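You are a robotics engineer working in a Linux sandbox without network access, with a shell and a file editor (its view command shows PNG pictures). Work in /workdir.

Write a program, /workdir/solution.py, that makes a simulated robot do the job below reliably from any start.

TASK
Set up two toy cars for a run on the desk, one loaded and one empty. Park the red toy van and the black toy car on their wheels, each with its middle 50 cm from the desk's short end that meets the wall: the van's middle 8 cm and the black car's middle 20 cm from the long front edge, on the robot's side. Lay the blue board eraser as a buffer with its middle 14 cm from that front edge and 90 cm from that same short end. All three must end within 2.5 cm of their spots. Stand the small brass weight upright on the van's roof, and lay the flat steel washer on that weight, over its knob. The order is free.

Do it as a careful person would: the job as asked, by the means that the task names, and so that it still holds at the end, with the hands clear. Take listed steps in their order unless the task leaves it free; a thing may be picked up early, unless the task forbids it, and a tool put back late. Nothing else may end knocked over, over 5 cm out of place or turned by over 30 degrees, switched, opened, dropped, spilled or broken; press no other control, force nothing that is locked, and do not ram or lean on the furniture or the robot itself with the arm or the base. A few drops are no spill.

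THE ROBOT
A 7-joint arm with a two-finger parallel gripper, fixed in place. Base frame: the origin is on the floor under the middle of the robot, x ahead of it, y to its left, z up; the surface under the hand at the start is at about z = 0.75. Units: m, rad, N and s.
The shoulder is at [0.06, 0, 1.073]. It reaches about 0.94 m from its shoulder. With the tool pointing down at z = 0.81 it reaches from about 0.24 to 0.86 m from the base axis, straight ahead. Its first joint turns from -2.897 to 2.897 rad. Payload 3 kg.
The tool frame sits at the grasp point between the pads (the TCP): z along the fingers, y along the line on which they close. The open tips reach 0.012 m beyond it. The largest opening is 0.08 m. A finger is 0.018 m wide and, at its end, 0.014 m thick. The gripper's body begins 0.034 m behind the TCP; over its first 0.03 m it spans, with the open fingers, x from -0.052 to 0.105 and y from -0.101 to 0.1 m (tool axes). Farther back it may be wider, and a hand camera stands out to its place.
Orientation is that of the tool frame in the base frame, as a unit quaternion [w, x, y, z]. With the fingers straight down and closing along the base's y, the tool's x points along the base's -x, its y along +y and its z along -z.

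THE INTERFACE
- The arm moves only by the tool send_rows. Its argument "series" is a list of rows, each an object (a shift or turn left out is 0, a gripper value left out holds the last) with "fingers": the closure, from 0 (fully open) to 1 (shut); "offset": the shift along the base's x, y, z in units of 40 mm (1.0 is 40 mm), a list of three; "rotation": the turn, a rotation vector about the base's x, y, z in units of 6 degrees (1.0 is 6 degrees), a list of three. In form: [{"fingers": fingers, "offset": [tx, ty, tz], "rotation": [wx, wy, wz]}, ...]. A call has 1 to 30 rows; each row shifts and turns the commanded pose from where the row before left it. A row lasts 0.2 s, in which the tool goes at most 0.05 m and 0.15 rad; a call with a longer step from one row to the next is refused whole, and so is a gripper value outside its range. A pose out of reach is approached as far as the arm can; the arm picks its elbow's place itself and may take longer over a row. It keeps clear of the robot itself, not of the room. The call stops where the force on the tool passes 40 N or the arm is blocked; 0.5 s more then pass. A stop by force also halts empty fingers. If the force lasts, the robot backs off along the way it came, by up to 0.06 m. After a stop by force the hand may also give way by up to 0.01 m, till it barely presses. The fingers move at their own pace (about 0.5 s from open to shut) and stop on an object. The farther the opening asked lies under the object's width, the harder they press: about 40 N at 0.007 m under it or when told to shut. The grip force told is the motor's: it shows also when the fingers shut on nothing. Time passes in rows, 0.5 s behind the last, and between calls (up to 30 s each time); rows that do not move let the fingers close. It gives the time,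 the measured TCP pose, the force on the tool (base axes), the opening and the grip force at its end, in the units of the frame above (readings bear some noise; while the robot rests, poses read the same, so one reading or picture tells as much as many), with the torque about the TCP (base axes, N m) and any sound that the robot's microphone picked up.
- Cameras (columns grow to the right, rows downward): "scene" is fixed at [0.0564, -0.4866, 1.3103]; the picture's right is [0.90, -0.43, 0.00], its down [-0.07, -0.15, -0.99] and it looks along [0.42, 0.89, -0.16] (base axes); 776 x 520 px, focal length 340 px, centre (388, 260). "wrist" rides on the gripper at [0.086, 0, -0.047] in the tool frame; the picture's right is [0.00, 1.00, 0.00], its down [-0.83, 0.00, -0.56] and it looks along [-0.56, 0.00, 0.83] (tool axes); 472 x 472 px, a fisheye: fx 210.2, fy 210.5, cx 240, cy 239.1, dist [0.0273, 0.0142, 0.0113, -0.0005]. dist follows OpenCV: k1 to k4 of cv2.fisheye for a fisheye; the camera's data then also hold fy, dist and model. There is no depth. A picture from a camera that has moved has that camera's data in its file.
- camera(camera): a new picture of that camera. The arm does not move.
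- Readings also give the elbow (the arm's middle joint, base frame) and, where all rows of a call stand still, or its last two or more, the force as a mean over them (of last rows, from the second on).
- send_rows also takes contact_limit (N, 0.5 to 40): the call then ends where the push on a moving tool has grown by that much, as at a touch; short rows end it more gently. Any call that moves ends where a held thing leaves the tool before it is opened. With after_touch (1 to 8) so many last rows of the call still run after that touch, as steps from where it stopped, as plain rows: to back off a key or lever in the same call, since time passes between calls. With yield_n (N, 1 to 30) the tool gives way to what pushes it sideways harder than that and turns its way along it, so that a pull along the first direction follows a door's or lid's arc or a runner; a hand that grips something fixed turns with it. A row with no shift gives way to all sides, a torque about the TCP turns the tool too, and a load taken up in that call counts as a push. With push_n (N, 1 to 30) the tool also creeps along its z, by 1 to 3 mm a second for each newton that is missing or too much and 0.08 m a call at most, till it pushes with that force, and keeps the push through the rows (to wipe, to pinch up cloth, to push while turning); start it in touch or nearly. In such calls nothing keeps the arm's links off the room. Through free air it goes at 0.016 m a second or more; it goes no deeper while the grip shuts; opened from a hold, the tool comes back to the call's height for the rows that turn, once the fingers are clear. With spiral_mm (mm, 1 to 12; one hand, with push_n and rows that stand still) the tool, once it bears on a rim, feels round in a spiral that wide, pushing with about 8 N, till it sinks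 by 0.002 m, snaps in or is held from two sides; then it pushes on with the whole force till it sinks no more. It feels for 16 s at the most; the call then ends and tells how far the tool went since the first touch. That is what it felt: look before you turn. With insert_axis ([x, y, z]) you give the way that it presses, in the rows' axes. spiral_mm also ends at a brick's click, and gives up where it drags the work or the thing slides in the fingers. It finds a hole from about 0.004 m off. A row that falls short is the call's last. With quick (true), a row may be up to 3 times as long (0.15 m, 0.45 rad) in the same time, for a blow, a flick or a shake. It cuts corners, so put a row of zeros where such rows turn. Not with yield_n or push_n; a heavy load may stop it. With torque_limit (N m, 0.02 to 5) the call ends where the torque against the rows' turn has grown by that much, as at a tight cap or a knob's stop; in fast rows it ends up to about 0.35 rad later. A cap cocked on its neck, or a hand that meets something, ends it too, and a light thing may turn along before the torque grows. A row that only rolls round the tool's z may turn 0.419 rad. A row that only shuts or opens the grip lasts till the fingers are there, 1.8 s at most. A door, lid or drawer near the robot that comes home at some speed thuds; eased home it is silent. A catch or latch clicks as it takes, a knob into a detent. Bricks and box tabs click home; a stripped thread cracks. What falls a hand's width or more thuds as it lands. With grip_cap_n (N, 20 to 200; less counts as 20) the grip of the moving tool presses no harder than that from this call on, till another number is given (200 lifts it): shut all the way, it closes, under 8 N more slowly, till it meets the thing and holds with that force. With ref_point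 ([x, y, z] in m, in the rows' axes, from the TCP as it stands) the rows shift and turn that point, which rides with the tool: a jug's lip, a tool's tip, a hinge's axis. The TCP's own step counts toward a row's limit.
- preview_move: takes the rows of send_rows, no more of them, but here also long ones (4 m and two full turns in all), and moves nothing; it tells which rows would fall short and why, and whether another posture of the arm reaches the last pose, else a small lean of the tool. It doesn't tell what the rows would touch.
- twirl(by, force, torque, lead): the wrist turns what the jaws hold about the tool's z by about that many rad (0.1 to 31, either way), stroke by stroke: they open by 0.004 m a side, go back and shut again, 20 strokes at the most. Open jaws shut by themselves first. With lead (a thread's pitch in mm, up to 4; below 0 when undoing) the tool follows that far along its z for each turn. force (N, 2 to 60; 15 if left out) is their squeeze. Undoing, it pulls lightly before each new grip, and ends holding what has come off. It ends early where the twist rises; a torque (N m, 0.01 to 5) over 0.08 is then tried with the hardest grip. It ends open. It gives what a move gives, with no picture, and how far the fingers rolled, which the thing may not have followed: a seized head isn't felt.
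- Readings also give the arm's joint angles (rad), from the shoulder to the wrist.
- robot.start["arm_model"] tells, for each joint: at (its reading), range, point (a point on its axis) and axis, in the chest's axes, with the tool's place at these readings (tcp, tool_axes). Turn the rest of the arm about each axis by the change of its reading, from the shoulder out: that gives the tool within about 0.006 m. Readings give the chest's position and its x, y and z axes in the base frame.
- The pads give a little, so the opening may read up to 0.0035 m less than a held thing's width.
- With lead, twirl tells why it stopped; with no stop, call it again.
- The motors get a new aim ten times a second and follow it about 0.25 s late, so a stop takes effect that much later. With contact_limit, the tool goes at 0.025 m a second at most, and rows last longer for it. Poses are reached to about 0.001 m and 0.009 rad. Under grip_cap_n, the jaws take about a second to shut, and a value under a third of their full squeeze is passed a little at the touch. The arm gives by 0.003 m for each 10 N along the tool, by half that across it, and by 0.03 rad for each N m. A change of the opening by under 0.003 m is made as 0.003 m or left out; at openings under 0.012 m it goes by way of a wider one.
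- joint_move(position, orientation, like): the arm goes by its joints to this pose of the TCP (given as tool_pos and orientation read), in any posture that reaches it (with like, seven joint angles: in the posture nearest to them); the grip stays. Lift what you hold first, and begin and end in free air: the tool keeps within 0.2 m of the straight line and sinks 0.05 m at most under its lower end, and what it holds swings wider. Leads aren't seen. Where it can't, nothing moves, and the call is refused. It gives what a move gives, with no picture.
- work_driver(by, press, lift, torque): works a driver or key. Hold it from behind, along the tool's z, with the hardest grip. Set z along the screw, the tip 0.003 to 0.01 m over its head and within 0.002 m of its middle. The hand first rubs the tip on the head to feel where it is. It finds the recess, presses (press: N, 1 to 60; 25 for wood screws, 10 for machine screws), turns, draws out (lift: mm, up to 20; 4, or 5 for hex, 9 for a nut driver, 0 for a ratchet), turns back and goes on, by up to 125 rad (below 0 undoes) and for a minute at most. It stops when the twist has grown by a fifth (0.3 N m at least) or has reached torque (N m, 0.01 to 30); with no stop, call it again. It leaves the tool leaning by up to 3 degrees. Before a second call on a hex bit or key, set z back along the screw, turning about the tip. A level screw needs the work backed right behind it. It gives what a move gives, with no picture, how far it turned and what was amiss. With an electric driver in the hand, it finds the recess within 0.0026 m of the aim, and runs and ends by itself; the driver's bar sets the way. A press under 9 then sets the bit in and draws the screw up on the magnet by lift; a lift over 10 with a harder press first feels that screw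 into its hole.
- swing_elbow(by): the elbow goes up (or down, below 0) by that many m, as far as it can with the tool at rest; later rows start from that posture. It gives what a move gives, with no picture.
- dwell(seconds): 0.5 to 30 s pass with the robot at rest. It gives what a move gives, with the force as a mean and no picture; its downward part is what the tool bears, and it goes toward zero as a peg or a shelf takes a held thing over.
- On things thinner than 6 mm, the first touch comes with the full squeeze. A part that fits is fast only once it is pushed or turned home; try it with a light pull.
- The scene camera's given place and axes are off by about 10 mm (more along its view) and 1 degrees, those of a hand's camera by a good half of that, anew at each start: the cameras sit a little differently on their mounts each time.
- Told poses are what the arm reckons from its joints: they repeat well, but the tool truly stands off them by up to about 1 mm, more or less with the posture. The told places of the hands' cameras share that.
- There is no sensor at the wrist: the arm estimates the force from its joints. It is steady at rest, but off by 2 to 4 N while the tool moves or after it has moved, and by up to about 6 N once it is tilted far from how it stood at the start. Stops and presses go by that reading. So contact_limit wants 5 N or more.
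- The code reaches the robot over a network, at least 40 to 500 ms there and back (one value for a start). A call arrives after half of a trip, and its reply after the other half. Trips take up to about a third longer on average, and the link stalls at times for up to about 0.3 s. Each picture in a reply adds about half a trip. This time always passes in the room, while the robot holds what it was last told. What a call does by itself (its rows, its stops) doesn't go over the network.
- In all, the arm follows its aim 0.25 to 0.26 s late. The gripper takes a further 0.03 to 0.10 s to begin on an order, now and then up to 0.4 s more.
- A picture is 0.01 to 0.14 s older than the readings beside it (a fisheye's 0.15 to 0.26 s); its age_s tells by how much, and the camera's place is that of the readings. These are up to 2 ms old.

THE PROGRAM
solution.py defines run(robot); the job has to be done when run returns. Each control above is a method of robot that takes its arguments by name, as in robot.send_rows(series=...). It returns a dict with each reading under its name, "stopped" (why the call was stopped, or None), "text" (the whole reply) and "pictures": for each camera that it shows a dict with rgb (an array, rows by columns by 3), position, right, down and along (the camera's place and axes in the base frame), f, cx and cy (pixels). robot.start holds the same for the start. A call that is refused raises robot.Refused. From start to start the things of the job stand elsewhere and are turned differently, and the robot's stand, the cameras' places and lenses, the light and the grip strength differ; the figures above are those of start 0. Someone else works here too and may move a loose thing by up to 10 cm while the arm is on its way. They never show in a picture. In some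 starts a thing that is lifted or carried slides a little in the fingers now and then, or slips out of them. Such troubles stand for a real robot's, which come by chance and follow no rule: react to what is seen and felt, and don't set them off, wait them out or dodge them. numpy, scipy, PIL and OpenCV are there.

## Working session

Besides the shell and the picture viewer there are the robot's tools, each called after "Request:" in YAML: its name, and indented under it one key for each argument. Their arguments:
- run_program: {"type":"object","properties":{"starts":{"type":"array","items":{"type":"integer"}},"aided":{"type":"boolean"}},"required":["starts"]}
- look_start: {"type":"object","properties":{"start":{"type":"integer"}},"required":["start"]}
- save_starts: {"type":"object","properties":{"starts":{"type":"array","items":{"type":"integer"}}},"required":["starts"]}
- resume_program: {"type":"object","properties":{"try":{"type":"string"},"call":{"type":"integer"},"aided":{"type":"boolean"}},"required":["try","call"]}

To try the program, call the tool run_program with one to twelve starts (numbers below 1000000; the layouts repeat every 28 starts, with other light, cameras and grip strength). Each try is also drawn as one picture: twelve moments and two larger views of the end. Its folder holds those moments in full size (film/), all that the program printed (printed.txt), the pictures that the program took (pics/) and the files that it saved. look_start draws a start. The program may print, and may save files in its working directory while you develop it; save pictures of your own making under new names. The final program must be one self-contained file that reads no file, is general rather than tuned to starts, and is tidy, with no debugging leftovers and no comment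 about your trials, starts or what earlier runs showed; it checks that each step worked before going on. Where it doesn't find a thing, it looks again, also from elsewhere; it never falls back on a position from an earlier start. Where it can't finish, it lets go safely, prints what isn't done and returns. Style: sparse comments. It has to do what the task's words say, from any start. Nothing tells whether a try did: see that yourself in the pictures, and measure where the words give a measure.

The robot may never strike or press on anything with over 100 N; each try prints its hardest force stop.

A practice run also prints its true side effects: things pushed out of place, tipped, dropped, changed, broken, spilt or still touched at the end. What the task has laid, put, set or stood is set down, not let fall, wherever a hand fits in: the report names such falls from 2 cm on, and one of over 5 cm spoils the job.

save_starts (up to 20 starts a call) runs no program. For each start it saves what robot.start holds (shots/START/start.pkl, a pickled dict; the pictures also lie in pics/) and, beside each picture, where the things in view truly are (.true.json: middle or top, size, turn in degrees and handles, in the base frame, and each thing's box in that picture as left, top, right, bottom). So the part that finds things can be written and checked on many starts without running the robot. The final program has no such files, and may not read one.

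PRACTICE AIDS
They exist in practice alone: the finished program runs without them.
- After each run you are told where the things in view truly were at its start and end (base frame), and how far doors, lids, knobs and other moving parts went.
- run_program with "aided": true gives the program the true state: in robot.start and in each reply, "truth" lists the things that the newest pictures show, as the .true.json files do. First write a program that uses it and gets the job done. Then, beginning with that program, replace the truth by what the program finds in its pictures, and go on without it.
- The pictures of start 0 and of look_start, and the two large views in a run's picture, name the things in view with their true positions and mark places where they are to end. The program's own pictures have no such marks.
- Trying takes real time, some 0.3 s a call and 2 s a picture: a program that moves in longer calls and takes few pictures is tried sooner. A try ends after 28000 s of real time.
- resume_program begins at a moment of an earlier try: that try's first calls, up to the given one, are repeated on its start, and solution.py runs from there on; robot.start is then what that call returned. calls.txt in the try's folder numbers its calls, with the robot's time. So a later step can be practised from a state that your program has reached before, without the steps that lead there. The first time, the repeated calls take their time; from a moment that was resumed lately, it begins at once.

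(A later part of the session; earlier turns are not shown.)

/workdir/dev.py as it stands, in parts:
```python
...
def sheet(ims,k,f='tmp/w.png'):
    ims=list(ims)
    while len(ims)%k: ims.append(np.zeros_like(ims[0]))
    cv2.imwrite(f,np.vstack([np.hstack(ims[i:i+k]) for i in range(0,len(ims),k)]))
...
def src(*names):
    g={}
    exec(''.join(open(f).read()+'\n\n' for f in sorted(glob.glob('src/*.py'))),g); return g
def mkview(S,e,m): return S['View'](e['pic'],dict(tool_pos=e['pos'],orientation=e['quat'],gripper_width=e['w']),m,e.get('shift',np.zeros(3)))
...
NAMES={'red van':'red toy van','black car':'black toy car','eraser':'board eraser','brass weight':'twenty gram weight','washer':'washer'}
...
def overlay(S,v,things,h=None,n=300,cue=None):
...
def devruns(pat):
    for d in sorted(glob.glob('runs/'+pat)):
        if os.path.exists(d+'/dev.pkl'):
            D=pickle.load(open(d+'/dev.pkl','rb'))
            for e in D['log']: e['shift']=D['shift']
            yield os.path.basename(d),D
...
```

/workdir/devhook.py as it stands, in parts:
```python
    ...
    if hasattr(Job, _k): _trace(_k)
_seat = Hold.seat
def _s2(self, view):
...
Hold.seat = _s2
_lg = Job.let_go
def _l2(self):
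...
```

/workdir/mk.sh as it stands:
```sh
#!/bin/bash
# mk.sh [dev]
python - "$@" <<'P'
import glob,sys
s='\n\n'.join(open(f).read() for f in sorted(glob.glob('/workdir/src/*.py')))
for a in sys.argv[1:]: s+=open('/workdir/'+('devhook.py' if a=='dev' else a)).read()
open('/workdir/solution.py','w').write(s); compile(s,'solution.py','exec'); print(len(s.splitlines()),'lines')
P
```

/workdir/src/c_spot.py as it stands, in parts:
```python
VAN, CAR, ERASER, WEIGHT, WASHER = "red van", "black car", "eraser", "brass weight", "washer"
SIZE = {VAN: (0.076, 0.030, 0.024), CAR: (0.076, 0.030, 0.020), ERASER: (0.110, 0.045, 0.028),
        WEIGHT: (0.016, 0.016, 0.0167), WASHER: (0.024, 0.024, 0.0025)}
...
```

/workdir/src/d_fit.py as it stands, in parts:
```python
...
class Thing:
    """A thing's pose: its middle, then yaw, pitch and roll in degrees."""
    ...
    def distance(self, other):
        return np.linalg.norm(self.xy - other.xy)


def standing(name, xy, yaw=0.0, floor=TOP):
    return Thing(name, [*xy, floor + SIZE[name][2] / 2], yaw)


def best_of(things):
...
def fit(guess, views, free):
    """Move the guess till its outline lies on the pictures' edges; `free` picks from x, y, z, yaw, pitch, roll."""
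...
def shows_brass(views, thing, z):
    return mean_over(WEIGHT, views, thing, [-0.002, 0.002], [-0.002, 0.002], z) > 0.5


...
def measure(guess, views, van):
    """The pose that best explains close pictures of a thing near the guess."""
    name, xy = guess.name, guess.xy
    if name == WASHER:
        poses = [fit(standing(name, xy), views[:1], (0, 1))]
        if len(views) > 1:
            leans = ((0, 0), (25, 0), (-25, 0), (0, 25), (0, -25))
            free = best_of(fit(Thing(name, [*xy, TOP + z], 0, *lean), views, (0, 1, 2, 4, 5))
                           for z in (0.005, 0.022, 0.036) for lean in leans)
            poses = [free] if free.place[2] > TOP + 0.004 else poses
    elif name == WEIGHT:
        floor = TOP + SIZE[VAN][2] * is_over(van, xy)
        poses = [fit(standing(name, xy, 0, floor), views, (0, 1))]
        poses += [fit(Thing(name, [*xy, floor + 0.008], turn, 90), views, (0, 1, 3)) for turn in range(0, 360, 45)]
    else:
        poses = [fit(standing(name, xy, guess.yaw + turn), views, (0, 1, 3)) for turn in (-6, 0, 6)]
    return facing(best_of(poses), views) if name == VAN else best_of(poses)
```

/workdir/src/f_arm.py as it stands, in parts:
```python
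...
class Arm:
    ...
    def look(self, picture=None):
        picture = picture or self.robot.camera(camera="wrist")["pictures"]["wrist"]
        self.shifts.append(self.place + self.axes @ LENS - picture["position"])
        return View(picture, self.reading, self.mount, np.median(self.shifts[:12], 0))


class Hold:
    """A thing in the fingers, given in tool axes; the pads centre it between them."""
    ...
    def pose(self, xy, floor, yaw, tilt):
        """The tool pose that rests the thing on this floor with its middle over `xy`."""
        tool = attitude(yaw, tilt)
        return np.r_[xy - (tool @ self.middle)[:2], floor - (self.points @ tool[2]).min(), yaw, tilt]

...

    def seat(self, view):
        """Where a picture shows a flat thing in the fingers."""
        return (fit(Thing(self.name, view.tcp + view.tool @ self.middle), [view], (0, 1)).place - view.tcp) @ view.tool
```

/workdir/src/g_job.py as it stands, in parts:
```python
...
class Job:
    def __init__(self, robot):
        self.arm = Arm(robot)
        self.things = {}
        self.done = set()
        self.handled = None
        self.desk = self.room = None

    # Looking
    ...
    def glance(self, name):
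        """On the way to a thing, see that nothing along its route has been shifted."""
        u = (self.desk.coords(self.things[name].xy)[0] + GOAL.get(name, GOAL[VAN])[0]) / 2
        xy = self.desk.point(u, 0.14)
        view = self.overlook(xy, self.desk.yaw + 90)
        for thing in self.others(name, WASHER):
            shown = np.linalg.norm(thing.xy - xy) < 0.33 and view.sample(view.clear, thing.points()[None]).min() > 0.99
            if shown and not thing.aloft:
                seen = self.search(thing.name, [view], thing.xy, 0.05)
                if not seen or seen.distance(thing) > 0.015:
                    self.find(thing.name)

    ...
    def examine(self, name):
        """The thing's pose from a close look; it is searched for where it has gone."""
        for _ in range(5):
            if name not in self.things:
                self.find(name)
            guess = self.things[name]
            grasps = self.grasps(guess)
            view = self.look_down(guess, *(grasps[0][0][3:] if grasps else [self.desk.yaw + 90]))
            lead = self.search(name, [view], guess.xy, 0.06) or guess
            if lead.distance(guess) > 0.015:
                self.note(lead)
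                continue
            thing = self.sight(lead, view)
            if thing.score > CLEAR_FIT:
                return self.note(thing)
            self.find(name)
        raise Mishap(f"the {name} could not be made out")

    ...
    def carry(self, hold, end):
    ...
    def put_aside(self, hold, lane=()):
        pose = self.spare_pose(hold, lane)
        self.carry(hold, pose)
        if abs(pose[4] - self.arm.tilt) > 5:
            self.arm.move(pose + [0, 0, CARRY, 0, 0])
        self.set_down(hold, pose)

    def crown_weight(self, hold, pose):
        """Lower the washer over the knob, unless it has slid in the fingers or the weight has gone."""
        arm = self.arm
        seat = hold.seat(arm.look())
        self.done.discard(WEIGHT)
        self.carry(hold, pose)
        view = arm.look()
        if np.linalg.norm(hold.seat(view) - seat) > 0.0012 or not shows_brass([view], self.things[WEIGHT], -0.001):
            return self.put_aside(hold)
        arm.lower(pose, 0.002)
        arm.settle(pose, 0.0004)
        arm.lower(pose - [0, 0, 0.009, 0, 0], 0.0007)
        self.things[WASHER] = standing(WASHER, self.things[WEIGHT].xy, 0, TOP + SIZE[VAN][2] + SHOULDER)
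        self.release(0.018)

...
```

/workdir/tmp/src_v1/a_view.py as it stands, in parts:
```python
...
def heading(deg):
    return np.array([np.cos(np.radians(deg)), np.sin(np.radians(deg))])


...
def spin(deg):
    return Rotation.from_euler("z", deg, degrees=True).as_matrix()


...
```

View /workdir/runs/013_start5/film.png

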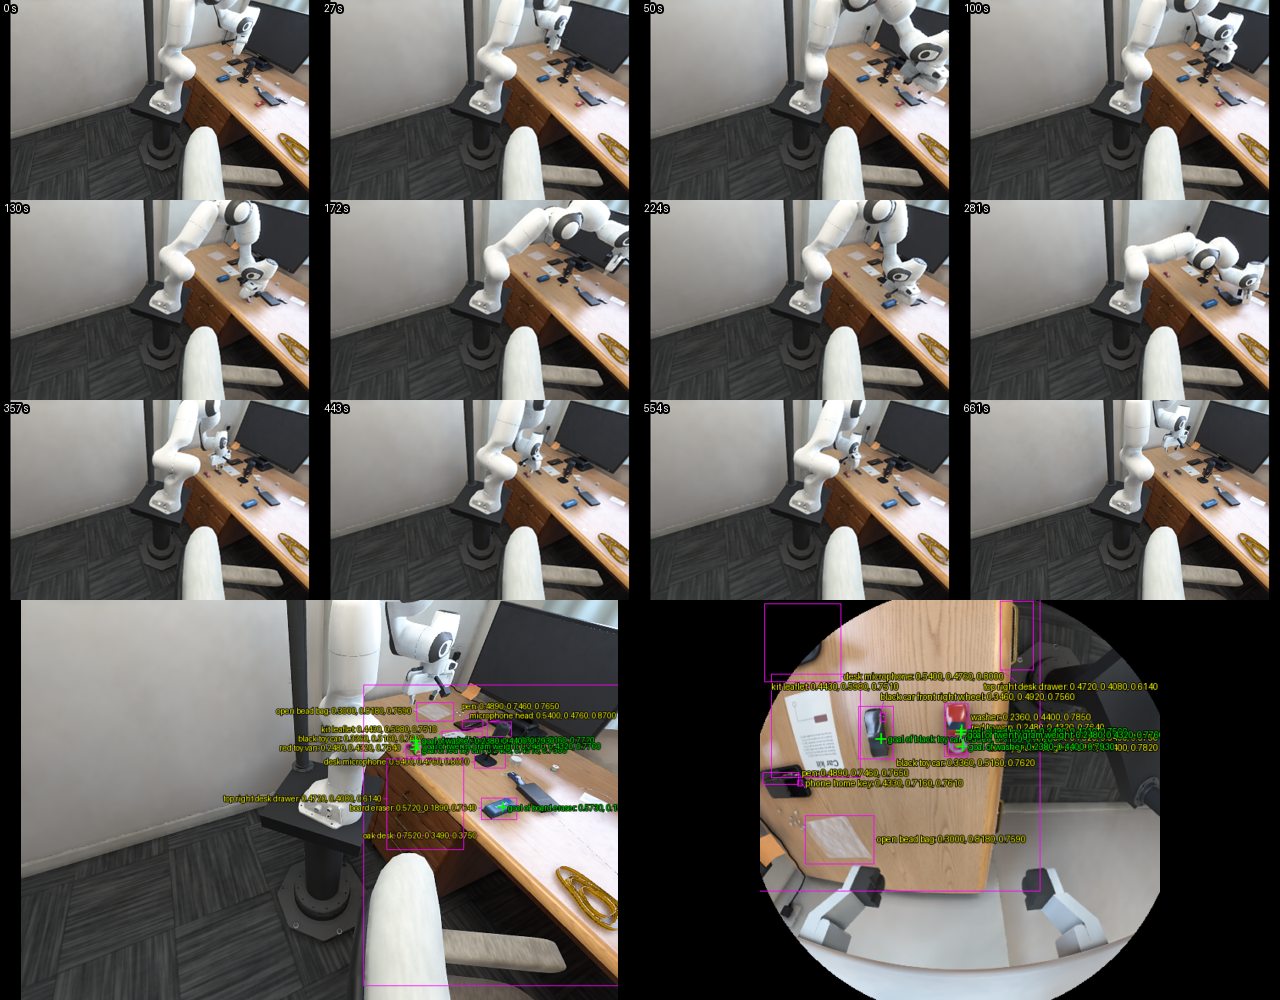

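```bash
cd /workdir && cut -c1-230 runs/013_start5/out.txt; echo; cut -c1-230 runs/013_start4/out.txt | tail -32
```

```text
  #42-42 t68 p13 search red van -> red van(0.6402 0.2207 0.7620 y45 l0 s0.43)[err [-2.8 -2.3 -2. ] y-0 tl0] |  w0.0800
  #42-42 t68 p13 search eraser -> eraser(0.3819 0.4208 0.7640 y45 l0 s0.40)[err [-1.1 -2.2  0. ] y-0 tl0] |  w0.0800
  #42-42 t68 p13 search black car -> black car(0.7889 0.3179 0.7600 y-23 l0 s0.39)[err [-3.1 -0.1 -2. ] y-6 tl0] |  w0.0800
  #42-42 t68 p13 search brass weight -> brass weight(0.5218 0.3936 0.7583 y-45 l0 s0.70)[err [-1.2  0.6  0.3] y0 tl0] |  w0.0800
  #42-42 t68 p13 search washer -> washer(0.6453 0.0057 0.7512 y-45 l0 s0.61)[err [-1.7  0.7  0.2] y-0 tl0] |  w0.0800
  #0-42 t68 p13 learn_desk  -> None |  w0.0800
  #48-48 t105 p15 sight red van -> red van(0.6425 0.2237 0.7620 y45 l0 s0.51)[err [-0.5  0.7 -2. ] y0 tl0] |  w0.0800
  #48-58 t121 p16 pick red van -> [0.0001 0.     0.0038] | [ 0.6427  0.2237  0.7658 45.0285  0.2994] w0.0286
      route (0.93 0.21 h12 y45) (0.90 0.19 h12 y-45) (0.82 0.17 h12 y-45) (0.74 0.15 h12 y-45) (0.66 0.08 h12 y-45) (0.58 0.08 h12 y-45) (0.50 0.08 h12 y-45) maxlift 12 n0
  #58-62 t143 p16 carry red van -> None | [  0.2478   0.4313   0.778  -45.5406   0.3887] w0.0233
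  #63-67 t151 p16 release 0.039 -> None | [  0.2475   0.4315   0.8168 -45.5402   0.4501] w0.0800
  #70-70 t159 p17 sight red van -> red van(0.2463 0.4321 0.7620 y-45 l0 s0.53)[err [-1.7  0.1 -2. ] y1 tl0] |  w0.0800
  #73-73 t166 p18 search black car -> None |  w0.0800
  #73-80 t180 p20 find black car -> None |  w0.0800
  #83-83 t186 p21 sight eraser -> eraser(0.3826 0.4230 0.7640 y45 l0 s0.67)[err [-0.4 -0.   0. ] y-0 tl0] |  w0.0800
  #83-93 t202 p22 pick eraser -> [ 0.0003 -0.      0.003 ] | [ 0.3823  0.4237  0.767  44.6667 -0.0189] w0.0330
      route (0.60 0.17 h12 y45) (0.64 0.16 h12 y45) (0.70 0.15 h12 y45) (0.74 0.15 h12 y45) (0.80 0.14 h12 y45) (0.85 0.14 h12 y45) (0.90 0.14 h12 y45) maxlift 12 n0
  #93-96 t213 p22 carry eraser -> None | [ 0.5711  0.1891  0.7789 44.7727 -0.1059] w0.0328
  #98-102 t225 p22 release 0.043 -> None | [ 0.5722  0.1896  0.8117 44.3052 -0.2555] w0.0798
  #105-105 t229 p23 search eraser -> eraser(0.5851 0.2030 0.7640 y37 l0 s0.50)[err [12.1 14.   0. ] y-7 tl0] |  w0.0798
  #107-107 t231 p24 sight eraser -> eraser(0.5836 0.2020 0.7640 y44 l0 s0.48)[err [10.6 13.   0. ] y0 tl0] |  w0.0798
  #111-111 t236 p25 search black car -> None |  w0.0798
  #111-118 t250 p27 find black car -> None |  w0.0798
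  #122-122 t257 p28 sight eraser -> eraser(0.5800 0.1984 0.7640 y44 l0 s0.50)[err [7.  9.4 0. ] y0 tl0] |  w0.0798
  #128-128 t269 p30 sight black car -> black car(0.7899 0.3180 0.7600 y-17 l0 s0.60)[err [-2.1 -0.  -2. ] y0 tl0] |  w0.0798
  #128-135 t281 p31 pick black car -> [-0.0216 -0.      0.0001] | [  0.8093   0.3119   0.7674 163.3274  19.6542] w0.0296
      route (0.98 0.39 h12 y163) (1.06 0.33 h12 y133) (1.00 0.23 h12 y133) (0.88 0.24 h20 y133) (0.76 0.17 h12 y133) (0.64 0.18 h12 y133) (0.52 0.20 h12 y135) maxlift 28 n9
      stop#138 stopped in row 10: the held thing left the tool; the commanded pose is now the measured on [0.6775, 0.2071, 0.78] [0.0, 2.6, -0.9] 0.0
  #135-138 carry black car RAISED Mishap('it slipped from the fingers')
black car: it slipped from the fingers
  #143-143 t301 p32 sight black car -> black car(0.6561 0.2279 0.7600 y-14 l0 s0.44)[err [ 0.1  1.9 -2. ] y0 tl0] |  w0.0800
  #151-151 t317 p34 sight black car -> black car(0.6546 0.2261 0.7600 y-14 l0 s0.61)[err [-1.4  0.1 -2. ] y-0 tl0] |  w0.0800
  #151-159 t329 p35 pick black car -> [ 0.0001 -0.      0.0078] | [  0.6519   0.2266   0.7673 165.8859  19.9649] w0.0290
      route (0.93 0.22 h27 y166) (0.89 0.24 h27 y136) (0.81 0.22 h12 y136) (0.73 0.17 h12 y136) (0.65 0.17 h12 y136) (0.57 0.20 h12 y136) (0.50 0.20 h12 y135) maxlift 27 n13
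  #159-163 t347 p35 carry black car -> None | [  0.3301   0.5192   0.7793 134.6801  20.2124] w0.0288
  #165-169 t359 p35 release 0.035 -> None | [  0.3314   0.5172   0.8039 135.3061  20.1689] w0.0798
  #172-172 t362 p36 sight black car -> black car(0.3347 0.5161 0.7600 y-45 l0 s0.66)[err [-1.3  0.1 -2. ] y0 tl0] |  w0.0798
  #180-180 t378 p38 sight brass weight -> brass weight(0.5231 0.3938 0.7583 y0 l0 s0.64)[err [0.1 0.8 0.3] y0 tl0] |  w0.0798
  #184-184 t388 p39 is_still brass weight -> False |  w0.0798
  #180-184 pick brass weight(0.5231 0.3938 0.7583 y0 l0 s0.64)[err [ 4.1 51.8  0.3] y0 tl0] RAISED Mishap('the brass weight has moved')
brass weight: the brass weight has moved
  #192-192 t402 p41 search brass weight -> brass weight(0.5187 0.3415 0.7583 y-45 l0 s0.67)[err [-0.3 -0.5  0.3] y0 tl0] |  w0.0798
  #195-195 t405 p42 sight brass weight -> brass weight(0.5184 0.3426 0.7583 y0 l0 s0.65)[err [-0.6  0.6  0.3] y0 tl0] |  w0.0798
  #195-203 t421 p43 pick brass weight -> [-0.0001 -0.      0.0068] | [ 0.5183  0.3425  0.7651 44.9226 -0.1935] w0.0145
      route (0.75 0.21 h12 y45) (0.71 0.17 h12 y45) (0.66 0.14 h12 y45) (0.61 0.14 h12 y45) (0.55 0.14 h12 y45) (0.51 0.13 h18 y45) (0.49 0.08 h29 y45) maxlift 29 n8
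  #203-206 t434 p43 carry brass weight -> None | [ 0.2385  0.4398  0.7948 45.3888 -0.1844] w0.0147
  #207-211 t443 p43 release 0.0317 -> None | [ 0.2385  0.4393  0.8198 45.2841 -0.4055] w0.0800
  #214-214 t446 p44 sight brass weight -> brass weight(0.2366 0.4399 0.7823 y0 l0 s0.77)[err [-1.4 -0.1  0.3] y0 tl6] |  w0.0800
  #220-220 t460 p46 sight washer -> washer(0.6462 0.0060 0.7512 y0 l0 s0.50)[err [-0.8  1.   0.2] y0 tl0] |  w0.0800
  #220-227 t475 p46 pick washer -> [-0.0003  0.      0.0109] | [ 0.6465  0.0053  0.7622 44.9229  0.2373] w0.0225
      seat [11.3  2.9 11. ] [-0.2 -0.5 11.2]
      route (1.08 0.06 h12 y45) (1.00 0.17 h12 y45) (0.90 0.23 h12 y45) (0.78 0.17 h12 y45) (0.67 0.13 h12 y45) (0.55 0.13 h12 y45) (0.49 0.08 h46 y45) maxlift 46 n9
  #228-233 t504 p47 carry washer -> None | [ 0.2361  0.4417  0.8087 44.4126  0.5975] w0.0225
      seat [-2.   0.8 10.9] [-0.3  0.3 10.7]
      route (0.48 0.08 h12 y44) (0.48 0.08 h12 y44) (0.47 0.10 h12 y44) (0.45 0.11 h12 y44) (0.44 0.13 h12 y44) (0.42 0.14 h12 y44) (0.41 0.15 h12 y45) maxlift 12 n0
  #234-236 t511 p48 carry washer -> None | [ 0.2331  0.5451  0.8201 44.9213  0.5296] w0.0225
  #239-243 t532 p48 release 0.0175 -> None | [ 0.2337  0.5439  0.7791 44.921   0.4858] w0.0796
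  #234-243 t532 p48 put_aside washer -> None |  w0.0796
  #246-246 t535 p49 sight washer -> washer(0.2335 0.5444 0.7512 y0 l0 s0.50)[err [-0.5  0.4  0.2] y0 tl0] |  w0.0796
  #249-249 t539 p50 sight brass weight -> brass weight(0.2369 0.4400 0.7823 y0 l0 s0.79)[err [-1.1 -0.   0.3] y0 tl6] |  w0.0796
  #255-255 t549 p52 sight washer -> washer(0.2333 0.5447 0.7512 y0 l0 s0.51)[err [-0.7  0.7  0.2] y0 tl0] |  w0.0796
  #255-262 t565 p52 pick washer -> [0.0004 0.     0.0108] | [ 0.2337  0.5449  0.7621 45.2839 -0.1499] w0.0225
      seat [-1.5  0.7 10.9] [-0.3 -0.2 11.1]
      route (0.41 0.15 h12 y45) (0.42 0.14 h12 y45) (0.44 0.13 h12 y45) (0.47 0.13 h12 y45) (0.49 0.12 h41 y45) (0.49 0.09 h46 y45) (0.49 0.08 h46 y45) maxlift 46 n9
  #263-265 t572 p53 carry washer -> None | [ 0.2369  0.4403  0.8082 44.3053  0.511 ] w0.0225
      seat [-2.   0.4 10.8] [ 0.  -0.3 11.2]
  #268-272 t584 p54 release 0.018 -> None | [ 0.2367  0.4402  0.8147 44.7726 -0.2118] w0.0796
  #275-280 t600 p57 sight washer -> washer(0.2359 0.4405 0.7860 y0 l9 s0.47)[err [-0.1  0.5  1. ] y0 tl7] |  w0.0796
  #284-284 t614 p58 sight eraser -> eraser(0.5757 0.1945 0.7640 y44 l0 s0.51)[err [3.7 5.5 0. ] y0 tl0] |  w0.0796
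  #288-288 t624 p59 sight black car -> black car(0.3363 0.5165 0.7600 y-45 l0 s0.56)[err [ 0.3  0.5 -2. ] y0 tl0] |  w0.0796
  #291-291 t632 p60 sight red van -> red van(0.2459 0.4320 0.7620 y-44 l0 s0.53)[err [-2.1  0.  -2. ] y2 tl0] |  w0.0796
  #294-298 t649 p63 sight washer -> washer(0.2354 0.4402 0.7859 y0 l9 s0.56)[err [-0.6  0.2  0.9] y0 tl7] |  w0.0796
Done.

  #221-228 t457 p44 pick washer -> [-0.0003 -0.      0.0115] | [ 0.6526  0.0664  0.7627 44.7728 -0.2555] w0.0225
      seat [11.2  2.  11.4] [-0.7  0.1 11.7]
      route (1.04 0.11 h12 y45) (0.96 0.20 h12 y45) (0.86 0.23 h12 y45) (0.76 0.14 h12 y45) (0.64 0.14 h12 y45) (0.54 0.14 h12 y45) (0.49 0.08 h46 y45) maxlift 46 n9
  #229-234 t482 p45 carry washer -> None | [ 0.2397  0.4428  0.8087 45.2837  0.3614] w0.0225
      seat [-2.5  0.4 11.4] [-0.4 -0.1 11.7]
      route (0.49 0.08 h12 y45) (0.48 0.09 h12 y45) (0.46 0.11 h12 y45) (0.45 0.12 h12 y45) (0.43 0.14 h12 y45) (0.41 0.14 h12 y45) (0.41 0.14 h12 y45) maxlift 12 n0
  #235-237 t489 p46 carry washer -> None | [ 0.2269  0.5383  0.8208 44.9223  0.1059] w0.0225
  #239-243 t508 p46 release 0.0175 -> None | [ 0.227   0.5386  0.7802 44.9223  0.1059] w0.0800
  #235-243 t508 p46 put_aside washer -> None |  w0.0800
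  #246-246 t512 p47 sight washer -> washer(0.2265 0.5387 0.7512 y0 l0 s0.56)[err [-0.5  0.7  0.2] y-0 tl0] |  w0.0800
  #249-249 t515 p48 sight brass weight -> brass weight(0.2395 0.4416 0.7823 y0 l0 s0.76)[err [-0.5  0.6  0.3] y0 tl5] |  w0.0800
  #255-255 t525 p50 sight washer -> washer(0.2265 0.5386 0.7512 y0 l0 s0.55)[err [-0.5  0.6  0.2] y-0 tl0] |  w0.0800
  #255-262 t538 p50 pick washer -> [-0.0001  0.      0.0113] | [ 0.2265  0.5384  0.7625 44.4113 -0.0433] w0.0226
      seat [-2.1  0.5 11.3] [-0.8  0.1 11.5]
      route (0.41 0.14 h12 y44) (0.42 0.13 h12 y44) (0.44 0.13 h12 y44) (0.47 0.13 h12 y44) (0.49 0.12 h29 y44) (0.49 0.10 h46 y44) (0.49 0.08 h46 y45) maxlift 46 n8
  #263-265 t545 p51 carry washer -> None | [ 0.239   0.441   0.8086 45.2844  0.2381] w0.0226
      seat [-2.2  0.9 11.2] [-0.   0.1 11.6]
  #271-275 t560 p52 release 0.018 -> None | [ 0.239   0.4417  0.8145 45.1779 -0.3615] w0.0796
  #278-282 t574 p55 sight washer -> washer(0.2375 0.4429 0.7857 y0 l7 s0.62)[err [-0.5 -0.1  0.7] y-0 tl8] |  w0.0796
  #286-286 t588 p56 sight eraser -> eraser(0.5735 0.1916 0.7640 y44 l0 s0.76)[err [0.5 0.6 0. ] y0 tl0] |  w0.0796
  #291-291 t598 p57 sight black car -> black car(0.3343 0.5191 0.7600 y133 l0 s0.64)[err [-0.7  0.1 -2. ] y180 tl0] |  w0.0796
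  #293-293 t601 p58 search red van -> red van(0.2618 0.4153 0.7620 y-38 l0 s0.36)[err [ 13.8 -16.7  -2. ] y7 tl0] |  w0.0796
  #295-295 t608 p59 sight red van -> red van(0.2654 0.4153 0.7620 y136 l0 s0.30)[err [ 17.4 -16.7  -2. ] y-179 tl0] |  w0.0796
  #302-302 t624 p61 search red van -> red van(0.2462 0.4309 0.7620 y-45 l0 s0.36)[err [-1.8 -1.1 -2. ] y-0 tl0] |  w0.0796
  #295-302 t624 p61 find red van -> None |  w0.0796
  #305-305 t631 p62 sight red van -> red van(0.2478 0.4317 0.7620 y-46 l0 s0.57)[err [-0.2 -0.3 -2. ] y-1 tl0] |  w0.0796
  #308-312 t647 p65 sight washer -> washer(0.2376 0.4430 0.7857 y0 l7 s0.63)[err [-0.4 -0.   0.7] y-0 tl8] |  w0.0796
  #316-316 t661 p66 sight eraser -> eraser(0.5732 0.1918 0.7640 y44 l0 s0.77)[err [0.2 0.8 0. ] y0 tl0] |  w0.0796
  #320-320 t670 p67 sight black car -> black car(0.3346 0.5190 0.7600 y133 l0 s0.66)[err [-0.4  0.  -2. ] y180 tl0] |  w0.0796
  #324-324 t682 p68 sight red van -> red van(0.2483 0.4323 0.7620 y-45 l0 s0.52)[err [ 0.3  0.3 -2. ] y-0 tl0] |  w0.0796
  #327-331 t698 p71 sight washer -> washer(0.2377 0.4427 0.7860 y0 l8 s0.63)[err [-0.3 -0.3  1. ] y-0 tl8] |  w0.0796
Done.
```

```bash
cd /workdir && cat > t_a.py <<'E'
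from dev import *
S=src()
R=dict(devruns('013*'))
ims=[]
for r,ps in (('013_start5',(18,23,24,47)),('013_start4',(45,58,59,46))):
    D=R[r]
    for p in ps:
        e=D['log'][p-1]; ims.append(e['pic']['rgb'][:,:,::-1])
sheet(ims,4)
E
python t_a.py
```

```text
(no output)
```

View /workdir/tmp/w.png

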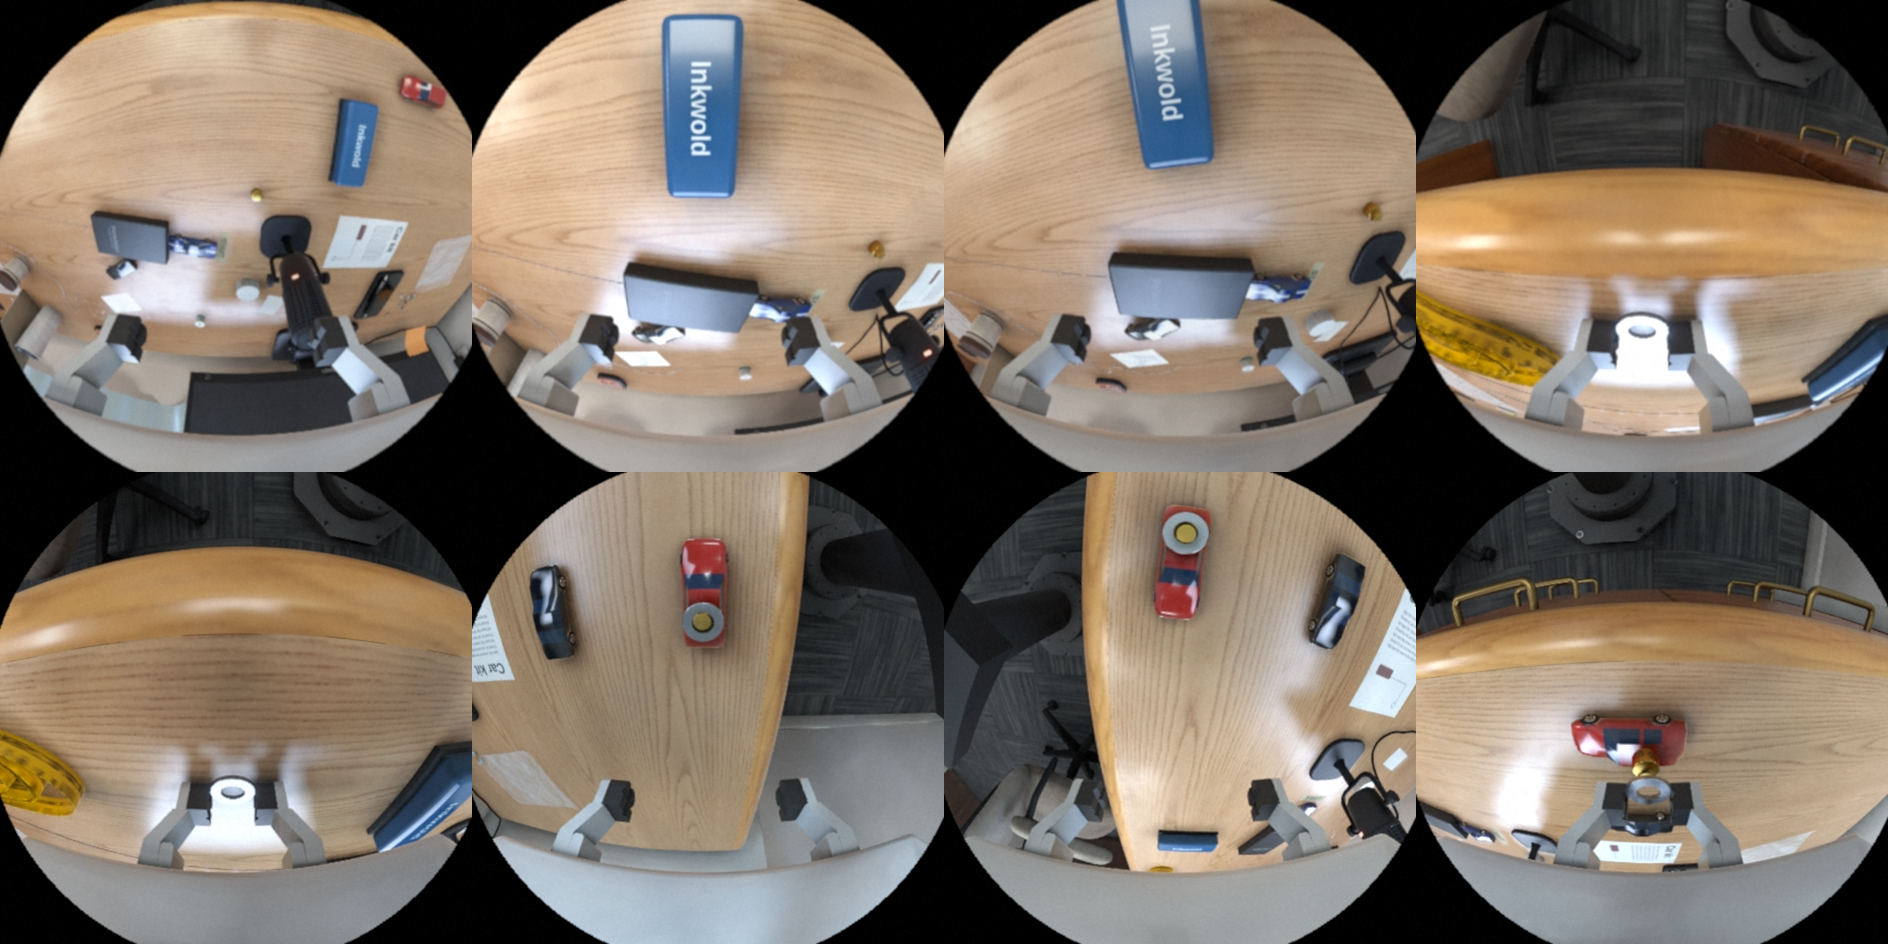

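```bash
cd /workdir && grep -h seat runs/013*/out.txt; cat > t_b.py <<'E'
from dev import *
S=src()
ims=[]
for r,D in devruns('013*'):
    for i,e in enumerate(D['log']):
        if e['tag'].endswith('crown_weight'):
            v=mkview(S,e,D['mount']); T=e['all']['washer']
            t=S['Thing']('washer',v.tcp+v.tool@[0,0,(np.array(T['centre'])-v.tcp)@v.tool[:,2]])
            f=S['fit'](t,[v],(0,1))
            ims.append(overlay(S,v,[t,f],h=50,n=380))
print(len(ims)); sheet(ims,4)
E
python t_b.py
```

```text
      seat [-2.2  0.7 10.6] [-0.1 -0.5 10.9]
      seat [-1.2  0.8 10.7] [ 0.2 -0.4 11.1]
      seat [11.2  2.  11.4] [-0.7  0.1 11.7]
      seat [-2.5  0.4 11.4] [-0.4 -0.1 11.7]
      seat [-2.1  0.5 11.3] [-0.8  0.1 11.5]
      seat [-2.2  0.9 11.2] [-0.   0.1 11.6]
      seat [11.3  2.9 11. ] [-0.2 -0.5 11.2]
      seat [-2.   0.8 10.9] [-0.3  0.3 10.7]
      seat [-1.5  0.7 10.9] [-0.3 -0.2 11.1]
      seat [-2.   0.4 10.8] [ 0.  -0.3 11.2]
      seat [12.   0.1 12. ] [ 1.5  0.2 12.3]
      seat [-0.7  0.8 12.1] [ 0.9  0.1 11.7]
      seat [-1.1  0.6 12.1] [ 1.  -0.2 12.4]
      seat [-1.8  0.6 12.2] [ 1.3 -0.9 12.3]
14
```

View /workdir/tmp/w.png

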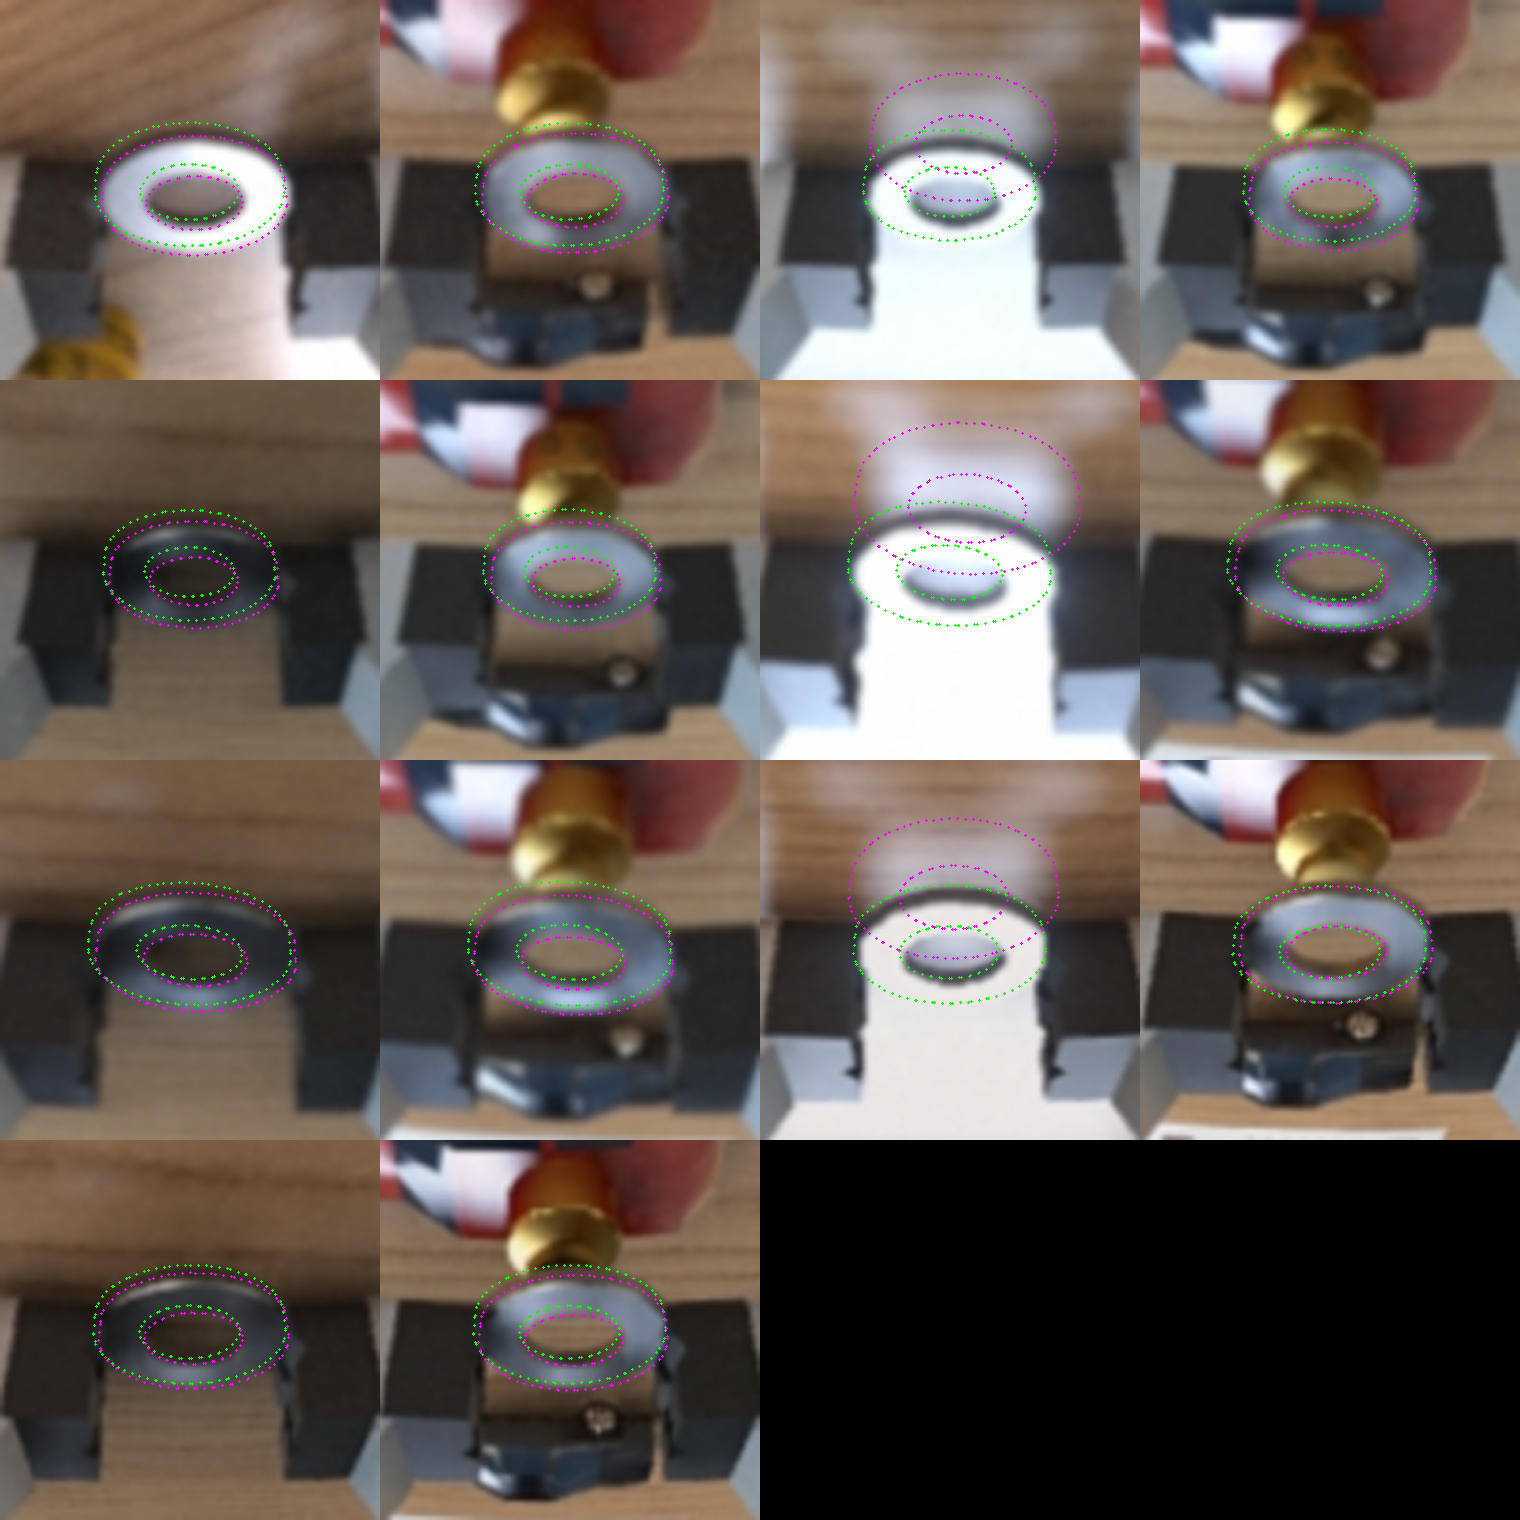

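```bash
cd /workdir && python - <<'E'
import re
def sub(f,a,b):
    s=open(f).read(); assert s.count(a)==1,(f,a,s.count(a)); open(f,'w').write(s.replace(a,b))
sub('src/f_arm.py','''    def seat(self, view):
        """Where a picture shows a flat thing in the fingers."""
        return (fit(Thing(self.name, view.tcp + view.tool @ self.middle), [view], (0, 1)).place - view.tcp) @ view.tool
''','''    def slide(self, view):
        """How far a washer has slid along the pads; only its top face shows, as its sides mirror the desk."""
        face = view.tcp + view.tool @ self.middle + [0, 0, SIZE[self.name][2] / 2]
        return (fit(Thing(self.name, face), [view], (0, 1)).place - face) @ view.tool[:, 0]
''')
sub('src/g_job.py','''        seat = hold.seat(arm.look())
        self.done.discard(WEIGHT)
        self.carry(hold, pose)
        view = arm.look()
        if np.linalg.norm(hold.seat(view) - seat) > 0.0012 or not shows_brass([view], self.things[WEIGHT], -0.001):
            return self.put_aside(hold)
''','''        self.done.discard(WEIGHT)
        self.carry(hold, pose)
        view = arm.look()
        # A slide that reads the same after a fresh grip is the camera's error.
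        self.slides.append(hold.slide(view))
        slid = np.abs(np.subtract(self.slides[:-1], self.slides[-1])).min() > 0.0014
        if slid or not shows_brass([view], self.things[WEIGHT], -0.001):
            return self.put_aside(hold)
''')
sub('src/g_job.py','''        self.handled = None
        self.desk''','''        self.handled = None
        self.slides = [0.0]
        self.desk''')
sub('src/d_fit.py','''        poses = [fit(standing(name, xy, guess.yaw + turn), views, (0, 1, 3)) for turn in (-6, 0, 6)]
''','''        poses = [fit(standing(name, xy + shift * heading(guess.yaw), guess.yaw + turn), views, (0, 1, 3))
                 for shift in (-0.015, 0, 0.015) for turn in (-6, 0, 6)]
''')
sub('src/g_job.py','''                if not seen or seen.distance(thing) > 0.015:''','''                if not seen or not seen.is_near(thing):''')
sub('src/g_job.py','''            if lead.distance(guess) > 0.015:''','''            if not lead.is_near(guess):''')
sub('src/d_fit.py','''        return np.linalg.norm(self.xy - other.xy)
''','''        return np.linalg.norm(self.xy - other.xy)

    def is_near(self, other):
        """The same place, as far as a search by colour can tell; glare or a load may hide one end."""
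        along, across = np.abs((self.xy - other.xy) @ spin(other.yaw)[:2, :2])
        return across < 0.015 and along < max(0.015, SIZE[self.name][0] / 3)
''')
s=open('devhook.py').read()
a=s.index('_seat = Hold.seat'); b=s.index('_lg = Job.let_go')
s=s[:a]+'''_seat = Hold.slide
def _s2(self, view):
    r = _seat(self, view); T = _spy.T.get('washer'); print('      slide %.1f mid' % (r * 1000), np.round(self.middle * 1000, 1), T and np.round((T['centre'] - view.tcp) @ view.tool * 1000, 1)); return r
Hold.slide = _s2
'''+s[b:]
open('devhook.py','w').write(s)
E
grep -n "spin(" src/*.py
cat > t_c.py <<'E'
from dev import *
import time
S=src()
for r,D in devruns('013*'):
    for i,e in enumerate(D['log']):
        if not e['tag'].endswith('examine'): continue
        v=mkview(S,e,D['mount']); cam=v.pose()[0]
        for n in ('red van','eraser','black car'):
            T=e['all'].get(NAMES[n])
            if not T or np.linalg.norm(cam[:2]-T['centre'][:2])>0.07 or cam[2]<0.89: continue
            pts=S['grid'](T['centre'],0.11,0.11,0.002,D['desk'][1])
            lead=S['spot'](n,[v],pts,np.linalg.norm(pts-T['centre'][:2],axis=-1)<0.06)
            t0=time.process_time(); m=S['measure'](lead,[v],None)
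            print(r,i+1,n,'lead',np.round((lead.xy-T['centre'][:2])*1000),'%.2f'%lead.score,'fit',np.round((m.xy-T['centre'][:2])*1000,1),'%.0f %.2f'%(S['wrap'](m.yaw-T['yaw']),m.score),'%.1fs'%(time.process_time()-t0))
E
python t_c.py
```

```text
src/a_view.py:28:def spin(deg):
src/d_fit.py:49:        along, across = np.abs((self.xy - other.xy) @ spin(other.yaw)[:2, :2])
013_start0 15 red van lead [-7. -7.] 0.40 fit [-0.7  0.9] -0 0.59 0.4s
013_start0 17 red van lead [-1.  1.] 0.68 fit [0.4 0.8] -0 0.54 0.4s
013_start0 21 eraser lead [10. 13.] 0.51 fit [-0.8  1.1] -0 0.78 0.5s
013_start0 22 eraser lead [18. 18.] 0.40 fit [0.8 2.8] -0 0.57 0.5s
013_start0 27 eraser lead [14. 17.] 0.45 fit [-0.3  1.8] -0 0.79 0.6s
013_start0 29 eraser lead [11. 11.] 0.52 fit [-0.2  0.1] 0 0.76 0.5s
013_start0 30 eraser lead [17. 20.] 0.42 fit [-0.8  0.5] 0 0.65 0.5s
013_start0 34 eraser lead [17. 17.] 0.41 fit [-1.3 -0.1] 0 0.64 0.4s
013_start0 36 black car lead [-1.  1.] 0.70 fit [-1.5  0.3] 0 0.68 0.5s
013_start0 38 black car lead [-1. -1.] 0.80 fit [-0.8 -1.1] 1 0.68 0.4s
013_start0 39 black car lead [0. 0.] 0.80 fit [-0.7  0. ] 1 0.66 0.5s
013_start0 41 black car lead [-1.  1.] 0.80 fit [-0.7  0.3] 1 0.67 0.5s
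013_start0 43 black car lead [0. 3.] 0.81 fit [-0.2  0.7] 0 0.63 0.4s
013_start0 60 eraser lead [11. 11.] 0.53 fit [-0.4  0.3] 0 0.77 0.5s
013_start0 61 eraser lead [17. 17.] 0.42 fit [-0.9  0.1] 0 0.67 0.6s
013_start0 62 black car lead [-3.  0.] 0.80 fit [-1.3 -0. ] 0 0.66 0.5s
013_start0 63 red van lead [-1. -1.] 0.33 fit [-1.3 -0.8] -0 0.58 0.4s
013_start4 15 red van lead [-9. -6.] 0.47 fit [-0.7  0.7] -0 0.57 0.5s
013_start4 20 red van lead [-9. -6.] 0.46 fit [-1.   0.4] 0 0.58 0.4s
013_start4 22 red van lead [-1.  1.] 0.67 fit [0.5 0.3] -0 0.51 0.5s
013_start4 26 eraser lead [1. 1.] 0.62 fit [-0.1  1.4] -0 0.72 0.4s
013_start4 28 eraser lead [0. 0.] 0.61 fit [0.2 0.9] 0 0.76 0.5s
013_start4 30 black car lead [0. 0.] 0.65 fit [-1.1 -0.3] 0 0.69 0.5s
013_start4 32 black car lead [-1.  1.] 0.81 fit [-0.6 -0.1] 180 0.68 0.5s
013_start4 53 red van lead [-3.  0.] 0.37 fit [-0.3  0.3] -0 0.55 0.4s
013_start4 56 eraser lead [0. 0.] 0.59 fit [0.5 0.6] 0 0.76 0.5s
013_start4 57 black car lead [-1.  1.] 0.81 fit [-0.7  0.1] 180 0.64 0.5s
013_start4 58 red van lead [ 14. -17.] 0.37 fit [-0.3 -0.6] 0 0.54 0.4s
013_start4 59 red van lead [ 14. -17.] 0.36 fit [0.3 0.3] 0 0.56 0.4s
013_start4 62 red van lead [ 13. -16.] 0.37 fit [-0.2 -0.3] -1 0.57 0.4s
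013_start4 63 red van lead [-3.  0.] 0.38 fit [-0.3  0.3] 0 0.55 0.4s
013_start4 66 eraser lead [0. 0.] 0.59 fit [0.2 0.8] 0 0.77 0.5s
013_start4 67 black car lead [-1.  1.] 0.80 fit [-0.4  0. ] 180 0.66 0.4s
013_start4 68 red van lead [-1.  1.] 0.34 fit [0.3 0.3] -0 0.52 0.4s
013_start4 69 red van lead [-3.  0.] 0.37 fit [0.  0.1] -0 0.54 0.4s
013_start5 15 red van lead [-7. -4.] 0.38 fit [-0.5  0.7] -0 0.51 0.5s
013_start5 17 red van lead [-3.  0.] 0.69 fit [-1.8  0. ] 2 0.53 0.4s
013_start5 21 eraser lead [0. 0.] 0.69 fit [-0.4 -0. ] -0 0.67 0.4s
013_start5 23 eraser lead [13. 16.] 0.49 fit [-0.9  1.7] 0 0.74 0.5s
013_start5 24 eraser lead [20. 20.] 0.37 fit [3.6 6.2] 0 0.50 0.4s
013_start5 28 eraser lead [18. 18.] 0.38 fit [-1.4  1.2] 0 0.59 0.5s
013_start5 30 black car lead [-3.  0.] 0.59 fit [-2.1 -0. ] 0 0.60 0.5s
013_start5 32 black car lead [-3.  3.] 0.67 fit [0.1 1.9] 0 0.44 0.4s
013_start5 34 black car lead [-3.  0.] 0.58 fit [-1.4  0.1] -0 0.61 0.5s
013_start5 36 black car lead [-3.  0.] 0.80 fit [-1.3  0.1] 0 0.66 0.5s
013_start5 58 eraser lead [17. 17.] 0.41 fit [-1.4  0.5] 0 0.60 0.5s
013_start5 59 black car lead [0. 3.] 0.80 fit [0.3 0.5] 0 0.56 0.4s
013_start5 60 red van lead [ 14. -17.] 0.32 fit [-2.1  0. ] 2 0.53 0.4s
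013_start7 15 red van lead [-6. -3.] 0.36 fit [0.3 1. ] 0 0.59 0.4s
013_start7 21 red van lead [-6. -3.] 0.37 fit [0.5 1.1] -0 0.58 0.5s
013_start7 23 red van lead [0. 0.] 0.70 fit [1.  0.9] 0 0.54 0.5s
013_start7 25 red van lead [0. 0.] 0.71 fit [0.7 1.3] 0 0.56 0.5s
013_start7 27 red van lead [-3.  0.] 0.67 fit [-0.1  0.9] -1 0.55 0.5s
013_start7 31 eraser lead [1. 1.] 0.62 fit [0.7 0.4] -0 0.68 0.4s
013_start7 33 eraser lead [11. 11.] 0.55 fit [0.4 0.6] -0 0.79 0.5s
013_start7 34 eraser lead [17. 17.] 0.43 fit [-0.   0.3] -0 0.68 0.5s
013_start7 36 black car lead [ 3. -0.] 0.62 fit [-0.   0.8] 0 0.57 0.5s
013_start7 38 black car lead [0. 3.] 0.80 fit [-0.2  0.9] 0 0.66 0.5s
013_start7 56 eraser lead [11. 11.] 0.55 fit [0.2 1.3] -0 0.79 0.4s
013_start7 57 eraser lead [17. 17.] 0.45 fit [0.1 0.6] -0 0.67 0.4s
013_start7 58 black car lead [0. 3.] 0.80 fit [-0.1  0.7] -0 0.68 0.4s
013_start7 59 red van lead [0. 0.] 0.37 fit [0.9 1. ] -0 0.54 0.4s
```

```bash
cd /workdir && cat > ed.py <<'E'
def sub(f,a,b):
    f='/workdir/'+f
    s=open(f).read(); assert s.count(a)==1,(f,a,s.count(a)); open(f,'w').write(s.replace(a,b))
E
python - <<'E'
from ed import sub
sub('src/d_fit.py','''        along, across = np.abs((self.xy - other.xy) @ spin(other.yaw)[:2, :2])
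        return across < 0.015 and along < max(0.015, SIZE[self.name][0] / 3)
''','''        across = abs((self.xy - other.xy) @ heading(other.yaw + 90))
        return across < 0.015 and self.distance(other) < max(0.015, SIZE[self.name][0] / 3)
''')
sub('src/a_view.py','''def spin(deg):
    return Rotation.from_euler("z", deg, degrees=True).as_matrix()


''','')
sub('src/d_fit.py','''for shift in (-0.015, 0, 0.015) for turn''','''for shift in np.linspace(-0.25, 0.25, 5) * SIZE[name][0] for turn''')
E
./mk.sh dev
```

```text
1352 lines
```

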